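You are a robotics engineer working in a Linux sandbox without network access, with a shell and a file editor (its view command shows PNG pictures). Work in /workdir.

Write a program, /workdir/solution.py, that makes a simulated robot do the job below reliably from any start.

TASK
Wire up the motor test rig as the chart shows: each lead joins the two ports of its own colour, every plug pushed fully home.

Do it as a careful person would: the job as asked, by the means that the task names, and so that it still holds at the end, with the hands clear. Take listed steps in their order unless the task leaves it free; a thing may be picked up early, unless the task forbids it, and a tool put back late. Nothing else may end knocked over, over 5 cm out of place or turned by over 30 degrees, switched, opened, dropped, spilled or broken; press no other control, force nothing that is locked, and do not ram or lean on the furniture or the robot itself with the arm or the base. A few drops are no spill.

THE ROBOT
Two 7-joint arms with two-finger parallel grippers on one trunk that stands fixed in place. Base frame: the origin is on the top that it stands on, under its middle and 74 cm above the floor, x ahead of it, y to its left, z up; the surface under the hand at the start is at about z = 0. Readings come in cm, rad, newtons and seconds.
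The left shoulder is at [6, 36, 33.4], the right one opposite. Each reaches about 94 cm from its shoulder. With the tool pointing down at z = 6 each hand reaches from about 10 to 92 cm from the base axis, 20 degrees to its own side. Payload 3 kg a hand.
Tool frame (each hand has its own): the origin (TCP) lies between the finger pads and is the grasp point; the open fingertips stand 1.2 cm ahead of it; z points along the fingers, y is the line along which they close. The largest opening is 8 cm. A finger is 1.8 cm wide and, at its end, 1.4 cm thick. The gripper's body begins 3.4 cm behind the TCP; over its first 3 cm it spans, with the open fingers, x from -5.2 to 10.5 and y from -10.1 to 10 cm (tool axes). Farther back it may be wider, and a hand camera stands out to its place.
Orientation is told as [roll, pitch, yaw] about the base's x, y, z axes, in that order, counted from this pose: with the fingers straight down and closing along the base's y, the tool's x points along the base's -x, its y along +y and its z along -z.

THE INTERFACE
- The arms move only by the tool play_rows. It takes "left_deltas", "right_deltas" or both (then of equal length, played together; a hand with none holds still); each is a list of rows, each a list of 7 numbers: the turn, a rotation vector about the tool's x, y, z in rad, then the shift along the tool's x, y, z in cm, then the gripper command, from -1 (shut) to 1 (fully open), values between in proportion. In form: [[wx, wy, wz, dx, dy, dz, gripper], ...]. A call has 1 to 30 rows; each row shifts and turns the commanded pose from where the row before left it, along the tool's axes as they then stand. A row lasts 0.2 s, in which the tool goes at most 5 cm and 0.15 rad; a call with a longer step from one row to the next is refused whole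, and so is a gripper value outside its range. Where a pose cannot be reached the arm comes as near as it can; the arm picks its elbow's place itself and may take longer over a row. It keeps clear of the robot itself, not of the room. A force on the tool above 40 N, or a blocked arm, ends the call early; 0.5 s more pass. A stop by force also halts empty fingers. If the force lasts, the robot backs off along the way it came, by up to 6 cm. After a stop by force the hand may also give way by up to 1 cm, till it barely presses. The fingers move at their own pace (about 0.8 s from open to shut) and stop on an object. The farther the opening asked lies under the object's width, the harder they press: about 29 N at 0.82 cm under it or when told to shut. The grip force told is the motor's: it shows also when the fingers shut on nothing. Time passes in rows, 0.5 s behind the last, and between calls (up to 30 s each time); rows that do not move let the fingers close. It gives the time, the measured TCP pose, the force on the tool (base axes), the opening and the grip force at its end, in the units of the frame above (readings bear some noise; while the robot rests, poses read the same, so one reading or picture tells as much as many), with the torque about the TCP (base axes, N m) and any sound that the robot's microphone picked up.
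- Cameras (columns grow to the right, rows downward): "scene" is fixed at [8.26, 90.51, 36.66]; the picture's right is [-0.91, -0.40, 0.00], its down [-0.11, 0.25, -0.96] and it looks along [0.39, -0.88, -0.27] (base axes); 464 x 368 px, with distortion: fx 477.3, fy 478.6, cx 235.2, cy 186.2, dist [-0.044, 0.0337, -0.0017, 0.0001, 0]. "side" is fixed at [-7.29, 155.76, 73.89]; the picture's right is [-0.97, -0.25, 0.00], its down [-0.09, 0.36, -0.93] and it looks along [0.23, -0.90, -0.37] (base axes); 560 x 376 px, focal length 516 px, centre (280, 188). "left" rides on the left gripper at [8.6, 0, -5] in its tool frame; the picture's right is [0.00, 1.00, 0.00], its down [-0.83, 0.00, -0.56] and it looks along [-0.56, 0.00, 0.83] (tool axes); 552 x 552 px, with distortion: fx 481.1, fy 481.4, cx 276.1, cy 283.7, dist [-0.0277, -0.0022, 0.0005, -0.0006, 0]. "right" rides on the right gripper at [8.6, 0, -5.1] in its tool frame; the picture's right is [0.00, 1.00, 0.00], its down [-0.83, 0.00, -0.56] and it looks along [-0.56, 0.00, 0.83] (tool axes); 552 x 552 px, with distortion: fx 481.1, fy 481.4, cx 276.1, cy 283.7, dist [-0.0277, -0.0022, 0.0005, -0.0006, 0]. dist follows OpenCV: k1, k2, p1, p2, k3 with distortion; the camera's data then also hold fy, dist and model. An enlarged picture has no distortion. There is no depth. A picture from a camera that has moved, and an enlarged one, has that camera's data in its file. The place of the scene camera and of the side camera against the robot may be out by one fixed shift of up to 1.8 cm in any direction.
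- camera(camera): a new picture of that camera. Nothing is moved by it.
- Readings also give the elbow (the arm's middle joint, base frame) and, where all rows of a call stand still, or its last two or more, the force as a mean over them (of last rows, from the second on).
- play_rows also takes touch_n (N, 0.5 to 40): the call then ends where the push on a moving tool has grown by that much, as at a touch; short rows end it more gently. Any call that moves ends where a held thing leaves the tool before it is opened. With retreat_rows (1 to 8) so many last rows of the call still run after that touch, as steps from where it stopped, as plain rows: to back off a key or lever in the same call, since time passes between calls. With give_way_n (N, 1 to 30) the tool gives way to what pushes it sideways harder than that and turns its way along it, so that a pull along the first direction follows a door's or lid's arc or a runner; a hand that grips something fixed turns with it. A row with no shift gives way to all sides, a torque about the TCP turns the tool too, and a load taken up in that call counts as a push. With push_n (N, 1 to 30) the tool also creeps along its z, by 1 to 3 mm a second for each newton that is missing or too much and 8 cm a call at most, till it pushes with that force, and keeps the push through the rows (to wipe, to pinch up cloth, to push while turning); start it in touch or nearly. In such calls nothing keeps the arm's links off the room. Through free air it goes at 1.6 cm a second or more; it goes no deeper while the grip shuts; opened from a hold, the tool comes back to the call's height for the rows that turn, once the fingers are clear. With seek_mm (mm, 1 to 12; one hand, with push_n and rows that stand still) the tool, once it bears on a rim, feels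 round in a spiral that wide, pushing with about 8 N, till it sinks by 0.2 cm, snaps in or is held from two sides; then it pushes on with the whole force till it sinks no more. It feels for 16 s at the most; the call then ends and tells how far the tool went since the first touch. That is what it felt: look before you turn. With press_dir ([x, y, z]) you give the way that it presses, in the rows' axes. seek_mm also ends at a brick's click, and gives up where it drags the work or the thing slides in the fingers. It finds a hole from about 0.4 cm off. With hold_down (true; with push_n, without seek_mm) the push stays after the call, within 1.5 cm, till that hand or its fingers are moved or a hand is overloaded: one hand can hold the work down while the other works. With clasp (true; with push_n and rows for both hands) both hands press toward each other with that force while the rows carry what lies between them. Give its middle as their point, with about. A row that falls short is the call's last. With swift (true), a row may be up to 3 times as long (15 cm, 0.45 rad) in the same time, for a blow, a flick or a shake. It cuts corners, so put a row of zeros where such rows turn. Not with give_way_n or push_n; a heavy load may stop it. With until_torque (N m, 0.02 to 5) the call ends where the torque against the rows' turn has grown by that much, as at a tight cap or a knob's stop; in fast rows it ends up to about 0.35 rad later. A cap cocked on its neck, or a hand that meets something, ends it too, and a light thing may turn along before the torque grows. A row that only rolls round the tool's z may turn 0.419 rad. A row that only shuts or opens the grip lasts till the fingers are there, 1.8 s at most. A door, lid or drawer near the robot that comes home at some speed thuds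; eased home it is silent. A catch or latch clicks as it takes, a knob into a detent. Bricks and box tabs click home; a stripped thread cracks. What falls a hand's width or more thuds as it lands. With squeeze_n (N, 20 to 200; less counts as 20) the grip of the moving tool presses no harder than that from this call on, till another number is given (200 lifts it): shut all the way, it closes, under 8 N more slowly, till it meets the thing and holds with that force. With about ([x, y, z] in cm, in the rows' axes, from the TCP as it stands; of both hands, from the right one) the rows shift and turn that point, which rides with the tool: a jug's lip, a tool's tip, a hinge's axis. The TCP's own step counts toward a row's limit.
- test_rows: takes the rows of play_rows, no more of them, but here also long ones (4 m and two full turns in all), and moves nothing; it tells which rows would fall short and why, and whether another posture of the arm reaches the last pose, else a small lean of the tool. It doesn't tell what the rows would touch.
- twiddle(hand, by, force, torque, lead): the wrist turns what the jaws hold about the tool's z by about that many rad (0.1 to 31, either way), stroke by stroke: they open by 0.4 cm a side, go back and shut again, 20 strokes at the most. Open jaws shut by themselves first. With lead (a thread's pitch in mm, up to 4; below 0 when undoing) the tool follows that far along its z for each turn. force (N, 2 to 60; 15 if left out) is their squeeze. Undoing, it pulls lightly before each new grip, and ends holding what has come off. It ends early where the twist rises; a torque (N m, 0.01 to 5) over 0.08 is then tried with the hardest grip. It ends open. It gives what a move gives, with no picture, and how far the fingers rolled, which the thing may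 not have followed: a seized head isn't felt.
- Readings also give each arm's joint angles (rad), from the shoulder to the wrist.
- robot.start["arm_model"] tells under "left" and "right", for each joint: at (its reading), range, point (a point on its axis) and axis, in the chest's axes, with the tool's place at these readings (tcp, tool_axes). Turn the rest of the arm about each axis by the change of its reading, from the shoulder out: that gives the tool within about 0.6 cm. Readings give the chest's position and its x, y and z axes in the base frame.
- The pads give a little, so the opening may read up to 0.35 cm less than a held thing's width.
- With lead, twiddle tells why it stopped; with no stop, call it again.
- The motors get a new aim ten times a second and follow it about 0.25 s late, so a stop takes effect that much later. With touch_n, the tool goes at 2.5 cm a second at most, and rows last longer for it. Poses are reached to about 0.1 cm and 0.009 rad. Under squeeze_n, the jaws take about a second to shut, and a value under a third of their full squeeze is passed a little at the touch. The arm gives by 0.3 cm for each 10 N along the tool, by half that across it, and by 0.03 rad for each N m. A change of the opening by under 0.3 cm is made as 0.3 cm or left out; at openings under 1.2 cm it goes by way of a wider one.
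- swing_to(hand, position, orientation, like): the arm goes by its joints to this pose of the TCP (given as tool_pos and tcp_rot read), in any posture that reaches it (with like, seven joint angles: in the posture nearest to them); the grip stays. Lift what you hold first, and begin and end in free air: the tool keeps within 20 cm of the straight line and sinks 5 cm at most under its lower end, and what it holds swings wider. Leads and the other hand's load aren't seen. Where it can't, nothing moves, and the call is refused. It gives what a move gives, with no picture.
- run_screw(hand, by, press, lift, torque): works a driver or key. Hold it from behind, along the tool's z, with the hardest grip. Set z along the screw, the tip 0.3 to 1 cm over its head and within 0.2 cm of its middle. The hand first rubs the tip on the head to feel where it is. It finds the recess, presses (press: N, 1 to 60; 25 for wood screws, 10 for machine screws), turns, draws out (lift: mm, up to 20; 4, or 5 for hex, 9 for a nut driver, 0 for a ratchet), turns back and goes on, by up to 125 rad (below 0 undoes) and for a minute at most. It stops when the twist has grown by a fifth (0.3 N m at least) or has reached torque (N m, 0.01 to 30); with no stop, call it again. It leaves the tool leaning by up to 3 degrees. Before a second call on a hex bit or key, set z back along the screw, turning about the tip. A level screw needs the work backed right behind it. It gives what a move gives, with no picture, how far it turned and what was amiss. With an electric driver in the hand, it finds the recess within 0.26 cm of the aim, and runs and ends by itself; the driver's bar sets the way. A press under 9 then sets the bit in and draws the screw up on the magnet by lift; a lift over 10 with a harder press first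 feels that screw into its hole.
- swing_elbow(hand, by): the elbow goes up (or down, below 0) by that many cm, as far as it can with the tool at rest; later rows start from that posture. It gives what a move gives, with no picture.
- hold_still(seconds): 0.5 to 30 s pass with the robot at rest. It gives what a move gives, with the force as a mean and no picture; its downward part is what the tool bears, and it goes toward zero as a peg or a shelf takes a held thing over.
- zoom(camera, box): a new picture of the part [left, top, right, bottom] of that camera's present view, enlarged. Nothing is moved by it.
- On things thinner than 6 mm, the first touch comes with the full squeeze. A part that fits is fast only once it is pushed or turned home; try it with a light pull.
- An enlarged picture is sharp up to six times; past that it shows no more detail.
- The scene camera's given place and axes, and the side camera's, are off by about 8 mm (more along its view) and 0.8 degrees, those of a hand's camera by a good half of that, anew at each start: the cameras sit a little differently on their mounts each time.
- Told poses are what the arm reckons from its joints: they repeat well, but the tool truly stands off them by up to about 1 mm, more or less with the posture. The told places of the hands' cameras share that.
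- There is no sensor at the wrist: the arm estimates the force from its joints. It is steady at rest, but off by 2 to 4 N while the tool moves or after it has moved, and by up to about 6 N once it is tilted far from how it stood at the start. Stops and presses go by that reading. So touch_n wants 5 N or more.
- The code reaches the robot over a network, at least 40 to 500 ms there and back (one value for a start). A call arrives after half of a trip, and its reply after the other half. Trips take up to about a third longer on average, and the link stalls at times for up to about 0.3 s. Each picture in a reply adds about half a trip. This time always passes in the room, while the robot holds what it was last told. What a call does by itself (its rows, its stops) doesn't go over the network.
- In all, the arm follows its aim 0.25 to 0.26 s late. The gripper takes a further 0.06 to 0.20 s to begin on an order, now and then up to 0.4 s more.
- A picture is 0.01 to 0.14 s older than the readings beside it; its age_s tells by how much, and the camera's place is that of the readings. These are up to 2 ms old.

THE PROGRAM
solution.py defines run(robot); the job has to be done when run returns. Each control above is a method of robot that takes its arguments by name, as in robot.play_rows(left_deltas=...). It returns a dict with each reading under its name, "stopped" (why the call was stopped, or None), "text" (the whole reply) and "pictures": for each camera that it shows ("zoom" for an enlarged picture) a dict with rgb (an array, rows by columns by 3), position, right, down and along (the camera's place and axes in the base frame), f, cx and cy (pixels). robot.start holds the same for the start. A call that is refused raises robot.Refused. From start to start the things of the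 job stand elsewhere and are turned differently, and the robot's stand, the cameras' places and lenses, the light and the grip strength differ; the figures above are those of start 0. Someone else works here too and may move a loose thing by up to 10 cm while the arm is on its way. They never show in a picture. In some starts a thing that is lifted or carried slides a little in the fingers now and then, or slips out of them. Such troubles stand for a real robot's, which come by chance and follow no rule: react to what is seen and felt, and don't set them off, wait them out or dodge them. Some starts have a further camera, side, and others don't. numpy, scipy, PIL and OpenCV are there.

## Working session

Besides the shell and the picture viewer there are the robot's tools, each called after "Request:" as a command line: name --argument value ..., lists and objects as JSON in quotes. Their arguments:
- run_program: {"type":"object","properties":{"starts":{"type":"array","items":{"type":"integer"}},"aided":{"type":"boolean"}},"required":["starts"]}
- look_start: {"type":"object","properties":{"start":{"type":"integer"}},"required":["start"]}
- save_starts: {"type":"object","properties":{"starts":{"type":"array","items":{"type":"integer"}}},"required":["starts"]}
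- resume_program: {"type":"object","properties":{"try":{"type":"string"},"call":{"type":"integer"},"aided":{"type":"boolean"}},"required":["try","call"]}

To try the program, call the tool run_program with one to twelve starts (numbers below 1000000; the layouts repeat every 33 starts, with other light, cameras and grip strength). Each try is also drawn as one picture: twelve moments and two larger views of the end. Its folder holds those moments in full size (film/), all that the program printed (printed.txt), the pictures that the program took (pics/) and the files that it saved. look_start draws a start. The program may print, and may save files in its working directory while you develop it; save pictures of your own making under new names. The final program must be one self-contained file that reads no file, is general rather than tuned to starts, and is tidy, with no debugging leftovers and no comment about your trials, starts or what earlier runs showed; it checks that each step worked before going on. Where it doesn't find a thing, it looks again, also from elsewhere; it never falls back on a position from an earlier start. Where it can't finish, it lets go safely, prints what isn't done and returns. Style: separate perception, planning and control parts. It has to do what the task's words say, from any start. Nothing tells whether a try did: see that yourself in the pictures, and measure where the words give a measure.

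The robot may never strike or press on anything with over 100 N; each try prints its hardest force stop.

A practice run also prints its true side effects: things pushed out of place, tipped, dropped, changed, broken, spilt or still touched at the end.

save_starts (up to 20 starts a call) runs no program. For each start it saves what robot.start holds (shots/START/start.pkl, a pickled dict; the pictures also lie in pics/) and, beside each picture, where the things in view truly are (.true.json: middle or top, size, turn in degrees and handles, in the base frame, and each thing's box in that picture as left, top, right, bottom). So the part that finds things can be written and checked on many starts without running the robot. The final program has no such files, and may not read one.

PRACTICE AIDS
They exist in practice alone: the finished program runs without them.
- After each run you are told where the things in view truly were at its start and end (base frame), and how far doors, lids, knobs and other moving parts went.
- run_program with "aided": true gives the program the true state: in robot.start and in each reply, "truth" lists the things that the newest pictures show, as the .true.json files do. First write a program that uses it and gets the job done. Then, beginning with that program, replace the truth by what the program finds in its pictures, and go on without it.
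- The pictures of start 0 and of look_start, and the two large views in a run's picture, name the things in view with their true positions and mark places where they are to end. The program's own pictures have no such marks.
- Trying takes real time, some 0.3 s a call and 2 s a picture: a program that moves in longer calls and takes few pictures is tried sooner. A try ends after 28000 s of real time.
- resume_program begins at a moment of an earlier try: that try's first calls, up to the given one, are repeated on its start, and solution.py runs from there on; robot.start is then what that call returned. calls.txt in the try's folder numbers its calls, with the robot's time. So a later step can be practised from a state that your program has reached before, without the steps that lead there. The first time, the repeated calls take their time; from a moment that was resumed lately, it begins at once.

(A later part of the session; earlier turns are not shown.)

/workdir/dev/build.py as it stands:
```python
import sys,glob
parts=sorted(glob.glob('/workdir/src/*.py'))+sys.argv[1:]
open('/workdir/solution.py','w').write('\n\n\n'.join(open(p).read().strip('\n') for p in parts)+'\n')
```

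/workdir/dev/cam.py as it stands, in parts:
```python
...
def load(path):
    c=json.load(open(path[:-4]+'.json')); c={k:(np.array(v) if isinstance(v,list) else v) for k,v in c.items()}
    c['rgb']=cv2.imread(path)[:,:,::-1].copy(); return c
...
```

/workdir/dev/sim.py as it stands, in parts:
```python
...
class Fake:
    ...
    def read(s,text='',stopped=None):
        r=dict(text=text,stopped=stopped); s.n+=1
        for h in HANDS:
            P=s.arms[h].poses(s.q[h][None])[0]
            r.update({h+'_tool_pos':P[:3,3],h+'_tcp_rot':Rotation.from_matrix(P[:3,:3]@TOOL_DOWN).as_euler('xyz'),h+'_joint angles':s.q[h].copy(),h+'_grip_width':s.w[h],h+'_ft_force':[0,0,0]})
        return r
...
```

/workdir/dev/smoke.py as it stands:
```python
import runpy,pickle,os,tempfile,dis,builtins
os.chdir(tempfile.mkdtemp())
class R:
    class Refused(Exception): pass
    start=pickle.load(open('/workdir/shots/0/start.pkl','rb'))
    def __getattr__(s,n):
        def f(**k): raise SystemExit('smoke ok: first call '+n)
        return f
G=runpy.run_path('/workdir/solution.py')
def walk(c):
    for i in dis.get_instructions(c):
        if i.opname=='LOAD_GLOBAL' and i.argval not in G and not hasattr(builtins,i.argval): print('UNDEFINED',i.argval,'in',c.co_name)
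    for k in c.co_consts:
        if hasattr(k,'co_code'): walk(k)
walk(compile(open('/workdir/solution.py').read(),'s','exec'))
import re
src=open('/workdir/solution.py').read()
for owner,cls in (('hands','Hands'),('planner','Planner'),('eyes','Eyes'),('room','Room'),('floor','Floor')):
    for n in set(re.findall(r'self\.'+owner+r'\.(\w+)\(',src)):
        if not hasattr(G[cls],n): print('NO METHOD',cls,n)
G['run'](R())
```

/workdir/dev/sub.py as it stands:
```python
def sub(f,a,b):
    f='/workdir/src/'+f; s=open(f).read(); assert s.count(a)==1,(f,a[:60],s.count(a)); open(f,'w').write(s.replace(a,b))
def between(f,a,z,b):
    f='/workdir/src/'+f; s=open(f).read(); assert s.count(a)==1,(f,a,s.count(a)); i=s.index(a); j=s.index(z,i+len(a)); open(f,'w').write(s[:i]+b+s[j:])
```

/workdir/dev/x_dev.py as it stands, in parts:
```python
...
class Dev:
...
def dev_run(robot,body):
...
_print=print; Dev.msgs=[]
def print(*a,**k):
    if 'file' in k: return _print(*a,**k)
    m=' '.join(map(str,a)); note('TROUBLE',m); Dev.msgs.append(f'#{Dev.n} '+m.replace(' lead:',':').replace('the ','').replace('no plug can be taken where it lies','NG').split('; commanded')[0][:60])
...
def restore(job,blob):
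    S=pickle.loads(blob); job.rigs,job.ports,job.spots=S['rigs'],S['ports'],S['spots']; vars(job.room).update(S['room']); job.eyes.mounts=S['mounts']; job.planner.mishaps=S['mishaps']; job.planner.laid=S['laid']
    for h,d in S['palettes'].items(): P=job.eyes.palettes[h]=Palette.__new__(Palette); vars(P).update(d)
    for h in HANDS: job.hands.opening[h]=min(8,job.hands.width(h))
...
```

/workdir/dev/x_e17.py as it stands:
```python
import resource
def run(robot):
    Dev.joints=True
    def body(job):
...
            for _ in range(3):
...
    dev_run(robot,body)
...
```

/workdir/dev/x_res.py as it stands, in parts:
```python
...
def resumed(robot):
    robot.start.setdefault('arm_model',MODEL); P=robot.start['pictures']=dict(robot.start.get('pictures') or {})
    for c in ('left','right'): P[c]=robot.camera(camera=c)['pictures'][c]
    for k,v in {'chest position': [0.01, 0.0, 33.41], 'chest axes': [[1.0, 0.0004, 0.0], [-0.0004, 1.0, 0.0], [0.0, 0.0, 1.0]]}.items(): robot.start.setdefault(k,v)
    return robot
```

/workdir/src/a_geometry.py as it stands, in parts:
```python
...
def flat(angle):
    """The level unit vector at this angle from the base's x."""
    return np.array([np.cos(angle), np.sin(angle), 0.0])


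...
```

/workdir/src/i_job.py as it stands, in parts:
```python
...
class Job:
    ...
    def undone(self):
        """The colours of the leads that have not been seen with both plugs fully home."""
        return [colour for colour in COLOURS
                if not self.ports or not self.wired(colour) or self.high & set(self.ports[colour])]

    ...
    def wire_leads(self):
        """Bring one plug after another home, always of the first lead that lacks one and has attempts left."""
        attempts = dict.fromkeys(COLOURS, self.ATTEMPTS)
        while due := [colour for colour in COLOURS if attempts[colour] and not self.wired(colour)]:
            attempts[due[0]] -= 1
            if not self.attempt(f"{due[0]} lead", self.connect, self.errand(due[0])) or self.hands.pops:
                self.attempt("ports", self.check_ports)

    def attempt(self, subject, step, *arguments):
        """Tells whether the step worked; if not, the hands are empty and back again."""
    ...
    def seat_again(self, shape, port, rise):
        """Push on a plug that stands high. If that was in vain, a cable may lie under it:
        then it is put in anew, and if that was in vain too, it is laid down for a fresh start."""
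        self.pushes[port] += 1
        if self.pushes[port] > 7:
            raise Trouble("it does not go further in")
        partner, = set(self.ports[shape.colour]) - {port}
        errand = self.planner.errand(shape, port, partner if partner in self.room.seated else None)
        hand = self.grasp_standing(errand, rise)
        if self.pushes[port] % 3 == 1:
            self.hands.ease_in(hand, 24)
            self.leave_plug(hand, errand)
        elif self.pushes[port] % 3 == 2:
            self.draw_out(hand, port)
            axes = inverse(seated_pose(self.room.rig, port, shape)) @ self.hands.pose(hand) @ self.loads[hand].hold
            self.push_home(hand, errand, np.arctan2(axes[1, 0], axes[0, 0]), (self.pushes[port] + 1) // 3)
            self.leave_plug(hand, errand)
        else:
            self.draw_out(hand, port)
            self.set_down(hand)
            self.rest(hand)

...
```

```bash
cd /workdir; cat > /tmp/e.py <<'EOF'
exec(open('dev/sub.py').read())
sub('i_job.py', '''(self.pushes[port] + 1) // 3)''', '''2 * (self.pushes[port] // 3) + 1)''')
EOF
python3 /tmp/e.py; cat dev/x_e18.py; cat dev/b.sh; cat dev/x_t4.py; ls -d runs/101* 2>/dev/null | head -20; ls
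```

```text
def run(robot):
    Dev.joints=True
    def body(job):
        R=job.room; R.rig=np.array([[0.9999967414373785, -0.0025528161749152367, 1.5626966664754583e-05, 37.60153242971425], [0.0025528161075933074, 0.9999967415502925, 4.326492792447877e-06, 0.2701513598720507], [-1.5637960485850837e-05, -4.286585922085572e-06, 0.9999999998685398, -0.0017031821706671275], [0.0, 0.0, 0.0, 1.0]]); R.chart=np.array([[0.9975640502598243, 0.0697564737441253, 0.0, 50.800000000000054], [-0.0697564737441253, 0.9975640502598243, -0.0, 4.40000000000083], [-0.0, 0.0, 1.0, 0.0], [0.0, 0.0, 0.0, 1.0]])
        job.rigs=dict(left=R.rig,right=R.rig); job.ports=dict(blue=(0,3),yellow=(1,4),orange=(2,5),white=(9,8),red=(10,7),black=(11,6)); R.pairs=list(job.ports.values())
        for p in (0,1,2,3,4): R.seated[p]=flat(0)
        sh=PlugShape('orange'); job.loads['left']=Load(sh,inline_hold(sh,1.3),R.port(2))
        job.hands.opening=dict(left=0,right=3.0)
        job.attempt('orange',job.rest,'right')
    dev_run(resumed(robot),body)
    _print(' / '.join(Dev.msgs)[:600]); _print(open('log.txt').read()[:3000])
#!/bin/bash
cd /workdir; python3 dev/build.py dev/x_dev.py dev/x_res.py dev/${1:-x_t1}.py; python3 dev/smoke.py 2>&1 | tail -8; python3 -m pyflakes solution.py 2>/dev/null | grep undefined
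import resource
_ld2=Hands.lead
def _lld2(s,hand,arm,way):
    _ld2(s,hand,arm,way); e=arm.frames(np.array([s.joints(hand),way[-1]]))[1][:,3]; note('   LEAD',hand,'done' if s.is_at(hand,arm.poses(way[-1:])[0]) else 'cut','elbow',e[0],'goal',e[1])
Hands.lead=_lld2
_sh=Router.shortest
def _lsh(s,*a):
    r=_sh(s,*a); Dev.msgs.append(f'#{Dev.n} TREE'); note('   TREE',r); return r
Router.shortest=_lsh
def run(robot):
    Dev.joints=True
    dev_run(robot,lambda job: job.wire_up())
    _print(len(Dev.job.room.seated),Dev.job.undone(),resource.getrusage(resource.RUSAGE_SELF).ru_maxrss//1024,'MB',' / '.join(Dev.msgs)[:600])
runs/101_start185
runs/101_start186
runs/101_start187
runs/101_start188
runs/101_start189
runs/101_start190
runs/101_start191
runs/101_start192
runs/101_start193
runs/101_start194
runs/101_start195
runs/101_start196
dev
pics
runs
shots
solution.py
src
start0
```

```bash
cd /workdir; cat dev/x_res.py; grep -n -i "high\|seat_again\|check_ports\|red" runs/101_start188/log.txt | cut -c1-150 | tail -40; tail -3 runs/101_start188/calls.txt | cut -c1-200; python3 -c "
import pickle
s=pickle.load(open('runs/101_start188/snaps.pkl','rb')); print(type(s), len(s)); print(list(s)[-12:] if isinstance(s,dict) else [x[0] for x in s][-12:])" 2>&1 | tail -3
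```

```text
MODEL={'left': {'at': [-0.16424, -0.19181, 0.00349, 2.44625, 0.00087, 0.88837, -0.16144], 'range': [[-2.86234, 2.86234], [-1.72788, 1.72788], [-2.86234, 2.86234], [0.10472, 3.03687], [-2.86234, 2.86234], [-0.57596, 3.12414], [-3.64774, 2.07694]], 'point': [[6.0, 36.0, 0.0], [6.0, 36.0, 0.0], [0.06, 35.01, 31.02], [8.05, 36.31, 32.6], [42.58, 41.93, 14.74], [42.58, 41.93, 14.74], [51.25, 43.34, 4.03]], 'axis': [[0.0, 0.0, -1.0], [-0.1635, 0.9865, 0.0], [0.1881, 0.0312, -0.9817], [-0.1602, 0.9871, 0.0007], [-0.7652, -0.1246, 0.6316], [-0.1608, 0.987, -0.0001], [0.0011, 0.0003, 1.0]], 'slides': [False, False, False, False, False, False, False], 'tcp': [51.24, 43.33, -5.97], 'tool_axes': [[-1.0, 0.0, 0.0011], [0.0, 1.0, -0.0003], [-0.0011, -0.0003, -1.0]]}, 'right': {'at': [0.31119, -0.07278, 0.09826, 2.17747, 0.00855, 1.03515, 0.40352], 'range': [[-2.86234, 2.86234], [-1.72788, 1.72788], [-2.86234, 2.86234], [0.10472, 3.03687], [-2.86234, 2.86234], [-0.57596, 3.12414], [-3.64774, 2.07694]], 'point': [[6.0, -36.0, 0.0], [6.0, -36.0, 0.0], [3.81, -36.7, 31.52], [11.36, -33.43, 32.12], [45.57, -18.69, 19.66], [45.57, -18.69, 19.66], [53.67, -15.21, 8.98]], 'axis': [[0.0, 0.0, 1.0], [-0.3063, 0.9519, 0.0], [-0.0693, -0.0223, 0.9973], [-0.3979, 0.9174, -0.0071], [0.791, 0.3391, -0.5092], [-0.3939, 0.9192, 0.0003], [0.0012, 0.0008, -1.0]], 'slides': [False, False, False, False, False, False, False], 'tcp': [53.68, -15.2, -1.02], 'tool_axes': [[-1.0, -0.0013, -0.0012], [-0.0013, 1.0, 0.0008], [0.0012, 0.0008, -1.0]]}}
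def resumed(robot):
    robot.start.setdefault('arm_model',MODEL); P=robot.start['pictures']=dict(robot.start.get('pictures') or {})
    for c in ('left','right'): P[c]=robot.camera(camera=c)['pictures'][c]
    for k,v in {'chest position': [0.01, 0.0, 33.41], 'chest axes': [[1.0, 0.0004, 0.0], [-0.0004, 1.0, 0.0], [0.0, 0.0, 1.0]]}.items(): robot.start.setdefault(k,v)
    return robot
1030:> choose_pick red>7 cpu 67
1039:   fit 52 rest red [28.45 25.69  0.74] slope -16 moved [ 0.26 -0.01  0.16] [-0.28  0.02] roll 0 fit 0.9 | err [-0.05  0.09 -0.06] 74
1041:> rearrange red>7 . cpu 68
1042:> pinch_up red>7 . . cpu 71
1065:TROUBLE red lead: no plug can be taken where it lies
1069:> check_ports cpu 71
1116:> connect red>7 cpu 73
1117:> pick_up red>7 cpu 73
1118:> choose_pick red>7 cpu 73
1127:   fit 53 rest red [18.55 19.28  0.85] slope -18 moved [0.39 0.01 0.09] [-0.31 -0.02] roll 0 fit 0.86 | err [ 0.05  0.08 -0.05] 72
1134:   fit 54 near red [18.58 19.32  0.84] slope -18 moved [-0.    0.03  0.03] [-0.    0.02] roll 0 fit [0.87] | err [ 0.08  0.02 -0.06] 72
1139:> hand_over right red>7 cpu 75
1140:> meet right red>7 . . cpu 75
1148:   fit 55 over red [-1.08 -0.    0.8 ] slope 18 moved [-0.04 -0.    0.05] [ 0.   -0.01] roll 0 fit 0.65
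1160:   fit 56 hold red tip [0.16 0.09 4.23] tilt [2. 0.] abs 0 moved [ 0.05  0.08 -0.1 ] [0.04 0.  ] roll 0 fit 0.83
1161:> plug_in left red>7 cpu 80
1164:> push_pin_home left red>7 . 0 cpu 80
1168:   fit 57 hold red tip [ 0.2  -0.08  4.37] tilt [3. 0.] abs 0 moved [ 0.01 -0.08  0.14] [0.01 0.  ] roll 0 fit 0.81
1188:> leave_plug left red>7 cpu 80
1201:TROUBLE red lead: the plug does not look home
1205:> check_ports cpu 80
1267:TROUBLE red lead: a plug stands 0.17 cm high
1268:> seat_again red 7 . cpu 83
1269:> grasp_standing red>7 . cpu 83
1277:> leave_plug right red>7 cpu 83
1291:TROUBLE red lead: the plug does not look home
1372:> check_ports cpu 89
1432:TROUBLE red lead: a plug stands 0.22 cm high
1433:> seat_again red 7 . cpu 91
1434:> grasp_standing red>7 . cpu 91
1441:> push_pin_home right red>7 . 1 cpu 91
1445:   fit 63 hold red tip [-0.11  0.01  4.11] tilt [-2.  0.] abs 0 moved [-0.03 -0.   -0.22] [-0.03  0.  ] roll 0 fit 0.74
1452:> leave_plug right red>7 cpu 91
1470:TROUBLE red lead: the plug does not look home
1551:> check_ports . cpu 97
1664:TROUBLE red lead: a plug stands 0.30 cm high
1665:> seat_again red 7 . cpu 99
1666:> grasp_standing red>7 . cpu 99
1673:> leave_plug right red>7 cpu 100
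1687:> check_ports . cpu 100
1255 2066.4 s zoom
1256 2066.8 s zoom
1257 2069.4 s swing_to
<class 'dict'> 16
[293, 346, 412, 467, 534, 602, 658, 717, 762, 822, 943, 1060]
```

```bash
cd /workdir; sed -n 1,200p dev/x_dev.py | cut -c1-220; ls dev/x_e*.py; cat dev/x_e17.py | cut -c1-250
```

```text
import pickle,time,traceback,functools
np.set_printoptions(precision=2,suppress=True,linewidth=200)
class Dev:
    F=None; n=0; robot=None; fits=[]; job=None; truth=None; depth=0; quiet=False; states=[]; joints=False
def note(*a): print(*a,file=Dev.F); Dev.F.flush()
class Spy:
    def __init__(s,r): s.r=r; s.start=r.start; s.Refused=r.Refused
    def __getattr__(s,name):
        def f(**k):
            Dev.n+=1
            try: r=getattr(s.r,name)(**k)
            except s.Refused as e: note(f'   #{Dev.n} {name} REFUSED',str(e)[:300],np.round(k.get('like',0),2)); raise
            if 'truth' in r and r['truth']: Dev.truth=r['truth']
            if 'stopped' in r and 'left_tool_pos' in r:
                h=k.get('hand') or ('left' if 'left_deltas' in k else 'right')
                extra=[l for l in r['text'].splitlines() if l.startswith('heard') or 'short' in l or 'slid' in l]
                o={a:b for a,b in k.items() if a not in('hand','left_deltas','right_deltas','position','orientation','like','press_dir','about')}
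                if not Dev.quiet or r['stopped']: note(f'   #{Dev.n} t{r["t"]:.0f} {name[:4]} {h[0]}',np.array(r[h+'_tool_pos']),np.round(np.array(r[h+'_tcp_rot'])/DEG).astype(int),'w',r[h+'_grip_width'],'F',np.array(r[h
            else: note(f'   #{Dev.n} {name}',k)
            return r
        return f
def brief(a):
    if isinstance(a,PlugShape): return a.colour
    if isinstance(a,Errand): return f'{a.shape.colour}>{a.port}'
    if isinstance(a,Load): return f'curl{a.curl}'
    if isinstance(a,(str,int,np.integer)): return str(a)
    return '.'
def trace(cls,name):
    f=getattr(cls,name)
    @functools.wraps(f)
    def g(self,*a,**k):
        note(f'> {name}',*map(brief,a),'cpu',round(time.process_time()))
        return f(self,*a,**k)
    setattr(cls,name,g)
def pack(v):
    ok,b=cv2.imencode('.jpg',v.image.astype(np.uint8)[:,:,::-1],[cv2.IMWRITE_JPEG_QUALITY,97,cv2.IMWRITE_JPEG_SAMPLING_FACTOR,cv2.IMWRITE_JPEG_SAMPLING_FACTOR_444])
    return dict(jpg=b,pose=v.pose,focal=v.focal,centre=v.centre,dist=v.dist,**v.dev)
_vi=View.__init__
def _vinit(s,picture,mount=np.eye(4),balls=((),()),palette=None,*a,**k):
    _vi(s,picture,mount,balls,palette,*a,**k); s.dev=dict(span=(a or (42,))[0],balls=balls,palette=palette and dict(vars(palette)),n=Dev.n,truth=Dev.truth,tools=Dev.job and {h:(Dev.job.hands.pose(h),Dev.job.hands.width(h
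View.__init__=_vinit
def logged(kind,views,shape,guess,pose,fit,**more):
    d=inverse(guess)@pose; c=apply(pose,(0,0,-shape.end/2))
    T=[t for t in (Dev.truth or []) if t['name']==shape.colour+' plug']
    t=min(T,key=lambda t:length(c-t['centre'])) if T else None
    held=kind in('hold','blade'); t=None if kind not in('rest','near') else t
    note('   fit',len(Dev.fits),kind,shape.colour,*(('tip',pose[:3,3],'tilt',np.round(pose[:2,2]/DEG),'abs',round((np.arctan2(pose[1,0],pose[0,0])/DEG+90)%180-90)) if held else (c,'slope',round(np.arcsin(pose[2,2])/DEG))
    Dev.fits.append(dict(kind=kind,views=[pack(v) for v in views],colour=shape.colour,guess=guess,pose=pose,fits=fit,n=Dev.n,**more))
def caller(): return traceback.extract_stack()[-3].name
_fit,_track,_rest,_blade=fit_plug,track_plug,locate_resting_plug,track_blade
def fit_plug(views,doubts,shape,guess,spread,*a):
    r=_fit(views,doubts,shape,guess,spread,*a)
    if caller()=='pick_up': logged('near',views,shape,guess,*r)
    return r
def track_plug(view,doubt,shape,hold,spread):
    r=_track(view,doubt,shape,hold,spread); logged('over' if caller()=='hand_over' else 'hold',[view],shape,hold,*r); return r
def locate_resting_plug(views,shape,guess,room):
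    r=_rest(views,shape,guess,room); logged('rest',views,shape,guess,*r); return r
def track_blade(V,shape,hold):
    r=_blade(V,shape,hold); logged('blade',V,shape,hold,*r); return r
_tap=Job.tap
def _ltap(s,hand,plug):
    Dev.quiet=True
    try: r=_tap(s,hand,plug)
    finally: Dev.quiet=False
    m=min((shifted(seated_pose(s.room.rig,p,PlugShape('white')),.92*UP) for p in (8,9)),key=lambda m:length((m-r)[:3,3])); d=inverse(m)@r; e=inverse(m)@plug
    note(f'   #{Dev.n} tap want',e[:2,3],'got',d[:3,3],'tw',round((np.arctan2(d[1,0],d[0,0])/DEG+90)%180-90),'F',np.round(s.hands.reading[hand+'_ft_force']),'snap'*s.hands.heard('snap')); return r
Job.tap=_ltap
_ld=Job.lay_down
def _lld(s,hand,errand,ways):
    w=_ld(s,hand,errand,ways); c=w.pose[:3,:3]@s.loads[hand].curl; note('   curl',round(np.arctan2(c[1],c[0])/DEG)%360); return w
Job.lay_down=_lld
_up=Planner.useful_picks
def _lup(s,errand,plug,curl):
    r=_up(s,errand,plug,curl)
    if not r:
        note('   no useful pick; picks:',len(s.picks(errand.shape,plug)),'state',len(Dev.states))
        Dev.states.append(dict(colour=errand.shape.colour,port=errand.port,anchor_port=errand.anchor_port,plug=plug,curl=curl,room=pickle.dumps(vars(s.room)),seen=s.floor.seen.astype(np.float16),shares={k:v.astype(np.flo
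    return r
Planner.useful_picks=_lup
for _n in [n for n in vars(Job) if n not in('__init__','go','go_to_any','rest','look_at','wired','errand','grasp','hover','take_up','let_go','tap','look_from_side','go_over_port','disc_offset','attempt','loose_plugs','lo
def snap(tag,point=None):
    J=Dev.job; R=J.hands.robot
    try:
        h=min(HANDS,key=lambda h:J.hands.pose(h)[2,3]); p=J.hands.pose(h)[:3,3]
        note('   SNAP',tag); R.camera(camera=h); R.camera(camera=other(h))
        v=View(R.start['pictures']['scene']); u=np.clip(v.project(p*(1,1,.6)),(70,70),(394,298)); R.zoom(camera='scene',box=[int(x) for x in np.r_[u-70,u+70]])
    except Exception as e: note('snap failed',e)
_rec=Job.recover
def _lrec(s):
    if any(np.abs(s.hands.joints(h)-s.planner.rests[h]).max()>.1 for h in HANDS): snap('recover')
    return _rec(s)
Job.recover=_lrec
_sd=Job.set_down
def _lsd(s,hand):
    had=hand in s.loads; c=had and s.loads[hand].shape.colour; r=_sd(s,hand)
    if had: note('   set down at',s.spots[c])
    return r
Job.set_down=_lsd
_do=Job.disc_offset
def _ldo(s,hand,place):
    r=_do(s,hand,place); note('   disc',r); return r
Job.disc_offset=_ldo
def dev_run(robot,body):
    Dev.F=open('log.txt','w')
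    try:
        Dev.job=Job(Spy(robot)); body(Dev.job)
    except Exception as e:
        traceback.print_exc(file=Dev.F); print('EXC',str(e)[:100])
    if Dev.job: pickle.dump((Dev.job.rigs,[pack(v) for v in getattr(Dev.job,'port_views',[])],dict(Dev.job.room.seated)),open('ports.pkl','wb'))
    pickle.dump(Dev.snaps,open('snaps.pkl','wb')); pickle.dump(Dev.zooms,open('zooms.pkl','wb'))
    pickle.dump(Dev.states,open('states.pkl','wb'))
    pickle.dump(Dev.fits,open('fits.pkl','wb')); Dev.F.close()

_ti=PortWatch.take_in; _me=PortWatch.measure
def _lme(s,views,*a):
    r=s.last=_me(s,views,*a)
    if len(views)>1: note('   joint',s.port,len(views),np.round(r,2))
    return r
PortWatch.measure=_lme
def _lti(s,view,rig):
    packed=pack(view); before,ag=s.signs,s.agreement; _ti(s,view,rig); fit=round(s.signs-before,1); s.open=s.signs<-2.4; c=apply(rig,PORT_PLACES[s.port]); T=[round(t['centre'][2]-c[2]-1.05,1) for t in Dev.truth or () if 
    w=s.agreement-ag; w=w if w>0 else -w/2
    Dev.zooms.append((s.port,dict(packed,rig=rig,who=caller(),rise=s.last[0],fit=fit,weight=w,open=s.open,true=T)))
    if not s.open: note('   port',s.port,np.round([s.last[0],fit,w],2),T)
PortWatch.take_in=_lti
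_print=print; Dev.msgs=[]
def print(*a,**k):
    if 'file' in k: return _print(*a,**k)
    m=' '.join(map(str,a)); note('TROUBLE',m); Dev.msgs.append(f'#{Dev.n} '+m.replace(' lead:',':').replace('the ','').replace('no plug can be taken where it lies','NG').split('; commanded')[0][:60])
_ic=Hands.is_caught
def _lic(s,hand):
    r=_ic(s,hand); note('   caught',r); return r
Hands.is_caught=_lic

Dev.snaps={}; Dev.zooms=[]
_cn=Job.connect
def _lcn(s,errand):
    Dev.snaps[Dev.n]=pickle.dumps(dict(rigs=s.rigs,ports=s.ports,spots=s.spots,room=vars(s.room),mounts=s.eyes.mounts,palettes={h:vars(p) for h,p in s.eyes.palettes.items()},mishaps=s.planner.mishaps,laid=s.planner.laid)
Job.connect=_lcn
def restore(job,blob):
    S=pickle.loads(blob); job.rigs,job.ports,job.spots=S['rigs'],S['ports'],S['spots']; vars(job.room).update(S['room']); job.eyes.mounts=S['mounts']; job.planner.mishaps=S['mishaps']; job.planner.laid=S['laid']
    for h,d in S['palettes'].items(): P=job.eyes.palettes[h]=Palette.__new__(Palette); vars(P).update(d)
    for h in HANDS: job.hands.opening[h]=min(8,job.hands.width(h))
_pl=Hands.play
def _lpl(s,hand,poses,**o):
    r=_pl(s,hand,poses,**o)
    if r and o.get('touch_n')==5:
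        note('   GUARD',(s.force(hand)@s.pose(hand)[:3,:3]).round(1)); Dev.msgs.append(f'#{Dev.n} G'); s.robot.camera(camera=hand)
    return r
Hands.play=_lpl
dev/x_e1.py
dev/x_e10.py
dev/x_e11.py
dev/x_e12.py
dev/x_e13.py
dev/x_e14.py
dev/x_e15.py
dev/x_e16.py
dev/x_e17.py
dev/x_e18.py
dev/x_e2.py
dev/x_e3.py
dev/x_e4.py
dev/x_e5.py
dev/x_e6.py
dev/x_e7.py
dev/x_e8.py
dev/x_e9.py
import resource
def run(robot):
    Dev.joints=True
    def body(job):
        job.attempt("rig",job.study_rig); note('RSS',rss()); job.attempt("bench",job.survey); note('RSS',rss())
        for c in COLOURS[:3]:
            for _ in range(3):
                if not job.wired(c):
                    job.attempt(c,job.connect,job.errand(c)); note('RSS',rss())
                    if Dev.msgs and any('block' in m or 'no way back' in m for m in Dev.msgs): return
    dev_run(robot,body)
    _print(len(Dev.job.room.seated),rss(),' / '.join(Dev.msgs)[:900])
```

```bash
cd /workdir; cat > dev/x_e19.py <<'EOF'

def run(robot):
    Dev.joints=True
    def body(job):
        S=pickle.loads(BLOB); restore(job,BLOB)
        for p in range(12): job.room.seated.setdefault(p,flat(0))
        job.pushes[7]=2
        for _ in range(5):
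            job.wire_leads()
            if job.attempt("ports", job.check_ports, 0.3) and not job.undone(): break
    dev_run(resumed(robot),body)
    _print(len(Dev.job.room.seated),Dev.job.undone(),' / '.join(Dev.msgs)[:900])
EOF
python3 - <<'EOF'
import pickle
s=pickle.load(open('/workdir/runs/101_start188/snaps.pkl','rb'))
b=s[max(s)]; print(len(b))
open('/workdir/dev/x_e19.py','a').write('BLOB='+repr(b)+'\n')
EOF
bash dev/b.sh x_e19
```

```text
6475
smoke ok: first call camera
```

Request:
resume_program --try "101_start188" --call 1257 --aided true

```text
start 188: the program ran to its end; ended at 3029 s after 630 calls; force stops 4, the hardest at 51 N; side effects: none; picture: runs/102_start188/film.png
truly, at the start (base frame, cm): red lead middle [42.0, 32.1, 0.3]; red plug middle [39.8, 24.5, 0.6], turned -178.0 degrees; red plug middle [44.2, 24.4, 0.6], turned -178.0 degrees; black lead middle [34.4, 32.7, 0.3]; black plug middle [31.9, 25.1, 0.6], turned 180.0 degrees; black plug middle [36.3, 25.0, 0.6], turned -180.0 degrees; blue lead middle [46.7, -21.1, 0.3]; blue plug middle [41.9, -14.8, 0.6], turned -151.0 degrees; blue plug middle [45.9, -13.1, 0.6], turned -151.0 degrees; yellow lead middle [34.5, -27.0, 0.3]; yellow plug middle [30.3, -20.3, 0.6], turned -162.0 degrees; orange lead middle [24.3, -23.1, 0.3]; orange plug middle [20.8, -15.9, 0.6], turned -168.0 degrees; orange plug middle [25.1, -15.1, 0.6], turned -168.0 degrees; white lead middle [13.7, 18.2, 0.3]; white plug middle [12.7, 10.5, 0.6], turned -120.0 degrees
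truly, at the end (base frame, cm): red lead middle [35.3, 11.4, 9.0]; red plug middle [29.2, 13.1, 4.1], turned 153.0 degrees; red plug middle [36.2, 6.9, 3.7], turned 118.0 degrees; black lead middle [35.9, 13.2, 8.3]; black plug middle [39.8, 6.9, 3.7], turned -26.0 degrees; black plug middle [29.2, 15.5, 4.0], turned 149.0 degrees; blue lead middle [43.1, -2.7, 8.3]; blue plug middle [40.5, -5.6, 3.7], turned 59.0 degrees; blue plug middle [40.5, 0.3, 3.7], turned 16.0 degrees; yellow lead middle [40.3, -2.9, 5.1]; yellow plug middle [37.7, -5.6, 3.7], turned 28.0 degrees; yellow plug middle [37.7, 0.3, 3.7], turned -178.0 degrees; orange lead middle [37.9, -1.1, 6.7]; orange plug middle [34.9, -5.6, 3.7], turned -2.0 degrees; orange plug middle [34.9, 0.3, 3.7], turned -165.0 degrees; white lead middle [30.5, 0.6, 8.9]
12 [] #61 red: a plug stands 0.14 cm high / #96 red: grasp missed / #157 G / #162 G / #170 red: NG / #200 red: a plug is out of its port again / #228 red: grasp missed / #240 left arm was stopped (stopped (left hand): held thing left t / #306 red: left arm was stopped (stopped (left hand): force on too / #347 blue: a plug is out of its port again / #347 blue: a plug is out of its port again / #381 blue: NG
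```

```bash
cd /workdir; grep -n "^>\|TROUBLE\|GUARD\|set down\|SNAP" runs/102_start188/log.txt | cut -c1-170 | head -120
```

```text
1:> wire_leads cpu 2
2:> check_ports . cpu 2
3:> watch_ports . cpu 2
110:TROUBLE red lead: a plug stands 0.14 cm high
111:> seat_again red 7 . cpu 5
112:> grasp_standing red>7 . cpu 5
120:> set_down right cpu 5
132:   set down at [37.91 23.4   6.63]
135:> wire_leads cpu 6
136:> connect red>7 cpu 6
137:> pick_up red>7 cpu 6
138:> choose_pick red>7 cpu 6
149:> rearrange red>7 . cpu 8
150:> pinch_up red>7 . . cpu 10
158:TROUBLE red lead: the grasp missed
159:   SNAP recover
163:> recover cpu 10
164:> set_down left cpu 10
165:> set_down right cpu 10
173:> check_ports cpu 10
174:> watch_ports . cpu 10
214:> connect red>7 cpu 12
215:> pick_up red>7 cpu 12
216:> choose_pick red>7 cpu 12
227:> rearrange red>7 . cpu 13
228:> pinch_up red>7 . . cpu 16
239:> set_down right cpu 17
250:   GUARD [-2.2 -1.9  3.2]
256:   GUARD [-2.  -3.4  2.6]
263:   set down at [39.67 25.75  4.9 ]
266:TROUBLE red lead: no plug can be taken where it lies
267:> recover cpu 18
268:> set_down left cpu 18
269:> set_down right cpu 18
270:> check_ports cpu 18
271:> watch_ports . cpu 18
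315:TROUBLE red lead: a plug is out of its port again
316:> connect red>10 cpu 19
317:> pick_up red>10 cpu 19
318:> choose_pick red>10 cpu 19
338:> hand_over left red>10 cpu 23
339:> meet left red>10 . . cpu 23
352:TROUBLE red lead: the grasp missed
353:   SNAP recover
357:> recover cpu 24
358:> set_down right cpu 24
367:> set_down left cpu 24
370:TROUBLE the left arm was stopped (stopped (left hand): the held thing left the tool; the commanded pose is now the measured one)
378:> check_ports cpu 25
379:> watch_ports . cpu 25
422:> connect red>7 cpu 27
423:> pick_up red>7 cpu 27
424:> choose_pick red>7 cpu 27
453:> rearrange red>7 . cpu 31
454:> pinch_up red>7 . . cpu 33
461:> set_down left cpu 33
466:TROUBLE red lead: the left arm was stopped (stopped (left hand): the force on the tool passed its limit at 51 N (the readings are from after the stop); the commanded 
467:   SNAP recover
471:> recover cpu 34
472:> set_down left cpu 34
482:> set_down right cpu 34
483:> check_ports cpu 34
484:> watch_ports . cpu 34
528:TROUBLE blue lead: a plug is out of its port again
529:TROUBLE blue lead: a plug is out of its port again
530:> connect blue>0 cpu 35
531:> pick_up blue>0 cpu 35
532:> choose_pick blue>0 cpu 35
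543:> rearrange blue>0 . cpu 37
544:> pinch_up blue>0 . . cpu 40
556:> set_down right cpu 43
571:   set down at [20.26 10.51  9.2 ]
573:TROUBLE blue lead: no plug can be taken where it lies
574:> recover cpu 44
575:> set_down left cpu 44
576:> set_down right cpu 44
577:> check_ports cpu 44
578:> watch_ports . cpu 44
626:> connect blue>0 cpu 46
627:> pick_up blue>0 cpu 46
628:> choose_pick blue>0 cpu 46
651:> hand_over right blue>0 cpu 49
652:> meet right blue>0 . . cpu 49
667:> measure_hold left cpu 51
670:> plug_in left blue>0 cpu 51
671:> lay_down left blue>0 . cpu 51
678:> push_pin_home left blue>0 . 0 cpu 51
680:> measure_hold left . cpu 51
687:> twist_home left cpu 51
689:> leave_plug left blue>0 cpu 51
691:> regrip left . cpu 51
707:> connect blue>3 cpu 52
708:> pick_up blue>3 cpu 52
709:> choose_pick blue>3 cpu 52
727:> hand_over right blue>3 cpu 54
728:> meet right blue>3 . . cpu 55
741:> measure_hold left cpu 56
744:> plug_in left blue>3 cpu 56
747:> push_pin_home left blue>3 . 0 cpu 56
749:> measure_hold left . cpu 56
756:> twist_home left cpu 56
758:> leave_plug left blue>3 cpu 56
772:> connect red>7 cpu 56
773:> pick_up red>7 cpu 56
774:> choose_pick red>7 cpu 56
795:> hand_over left red>7 cpu 59
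796:> meet left red>7 . . cpu 59
811:> measure_hold right cpu 60
814:> plug_in right red>7 cpu 60
818:> push_pin_home right red>7 . 0 cpu 60
820:> measure_hold right . cpu 60
827:> twist_home right cpu 61
830:> leave_plug right red>7 cpu 61
843:> check_ports . cpu 61
844:> watch_ports . cpu 61
```

View /workdir/runs/102_start188/film.png

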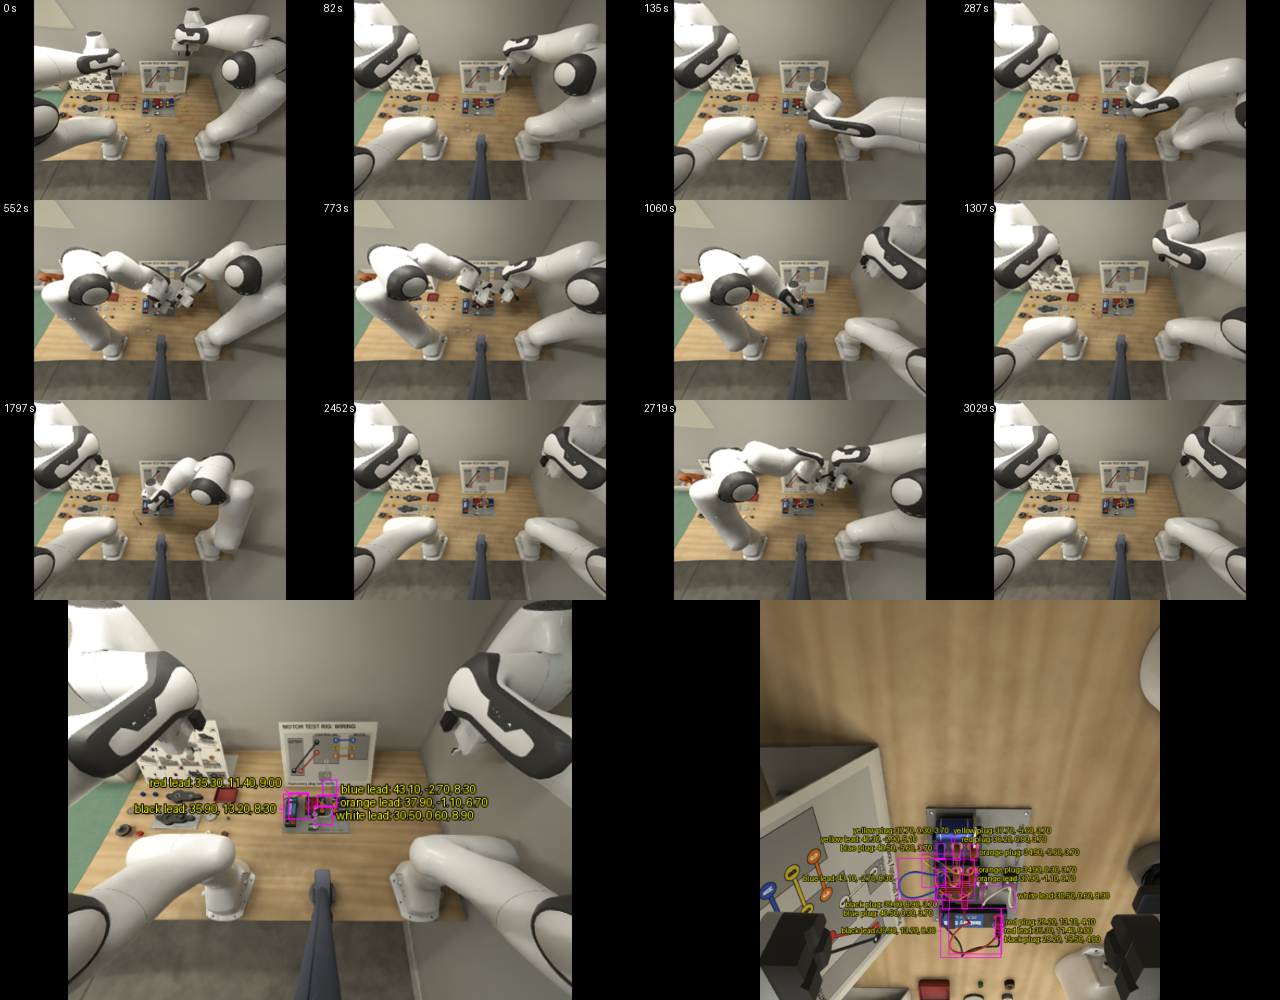

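```bash
cd /workdir; python3 dev/build.py; python3 dev/lint.py | tail -5; python3 dev/smoke.py | tail -2; awk 'length>120' solution.py; wc -l solution.py; grep -c "Dev\.\|truth\|pickle" solution.py; cp solution.py dev/bak/solution_103.py; cp -r src dev/bak/src_103
```

```text
undefined set() 2676 lines
2676 solution.py
0
smoke ok: first call play_rows
```

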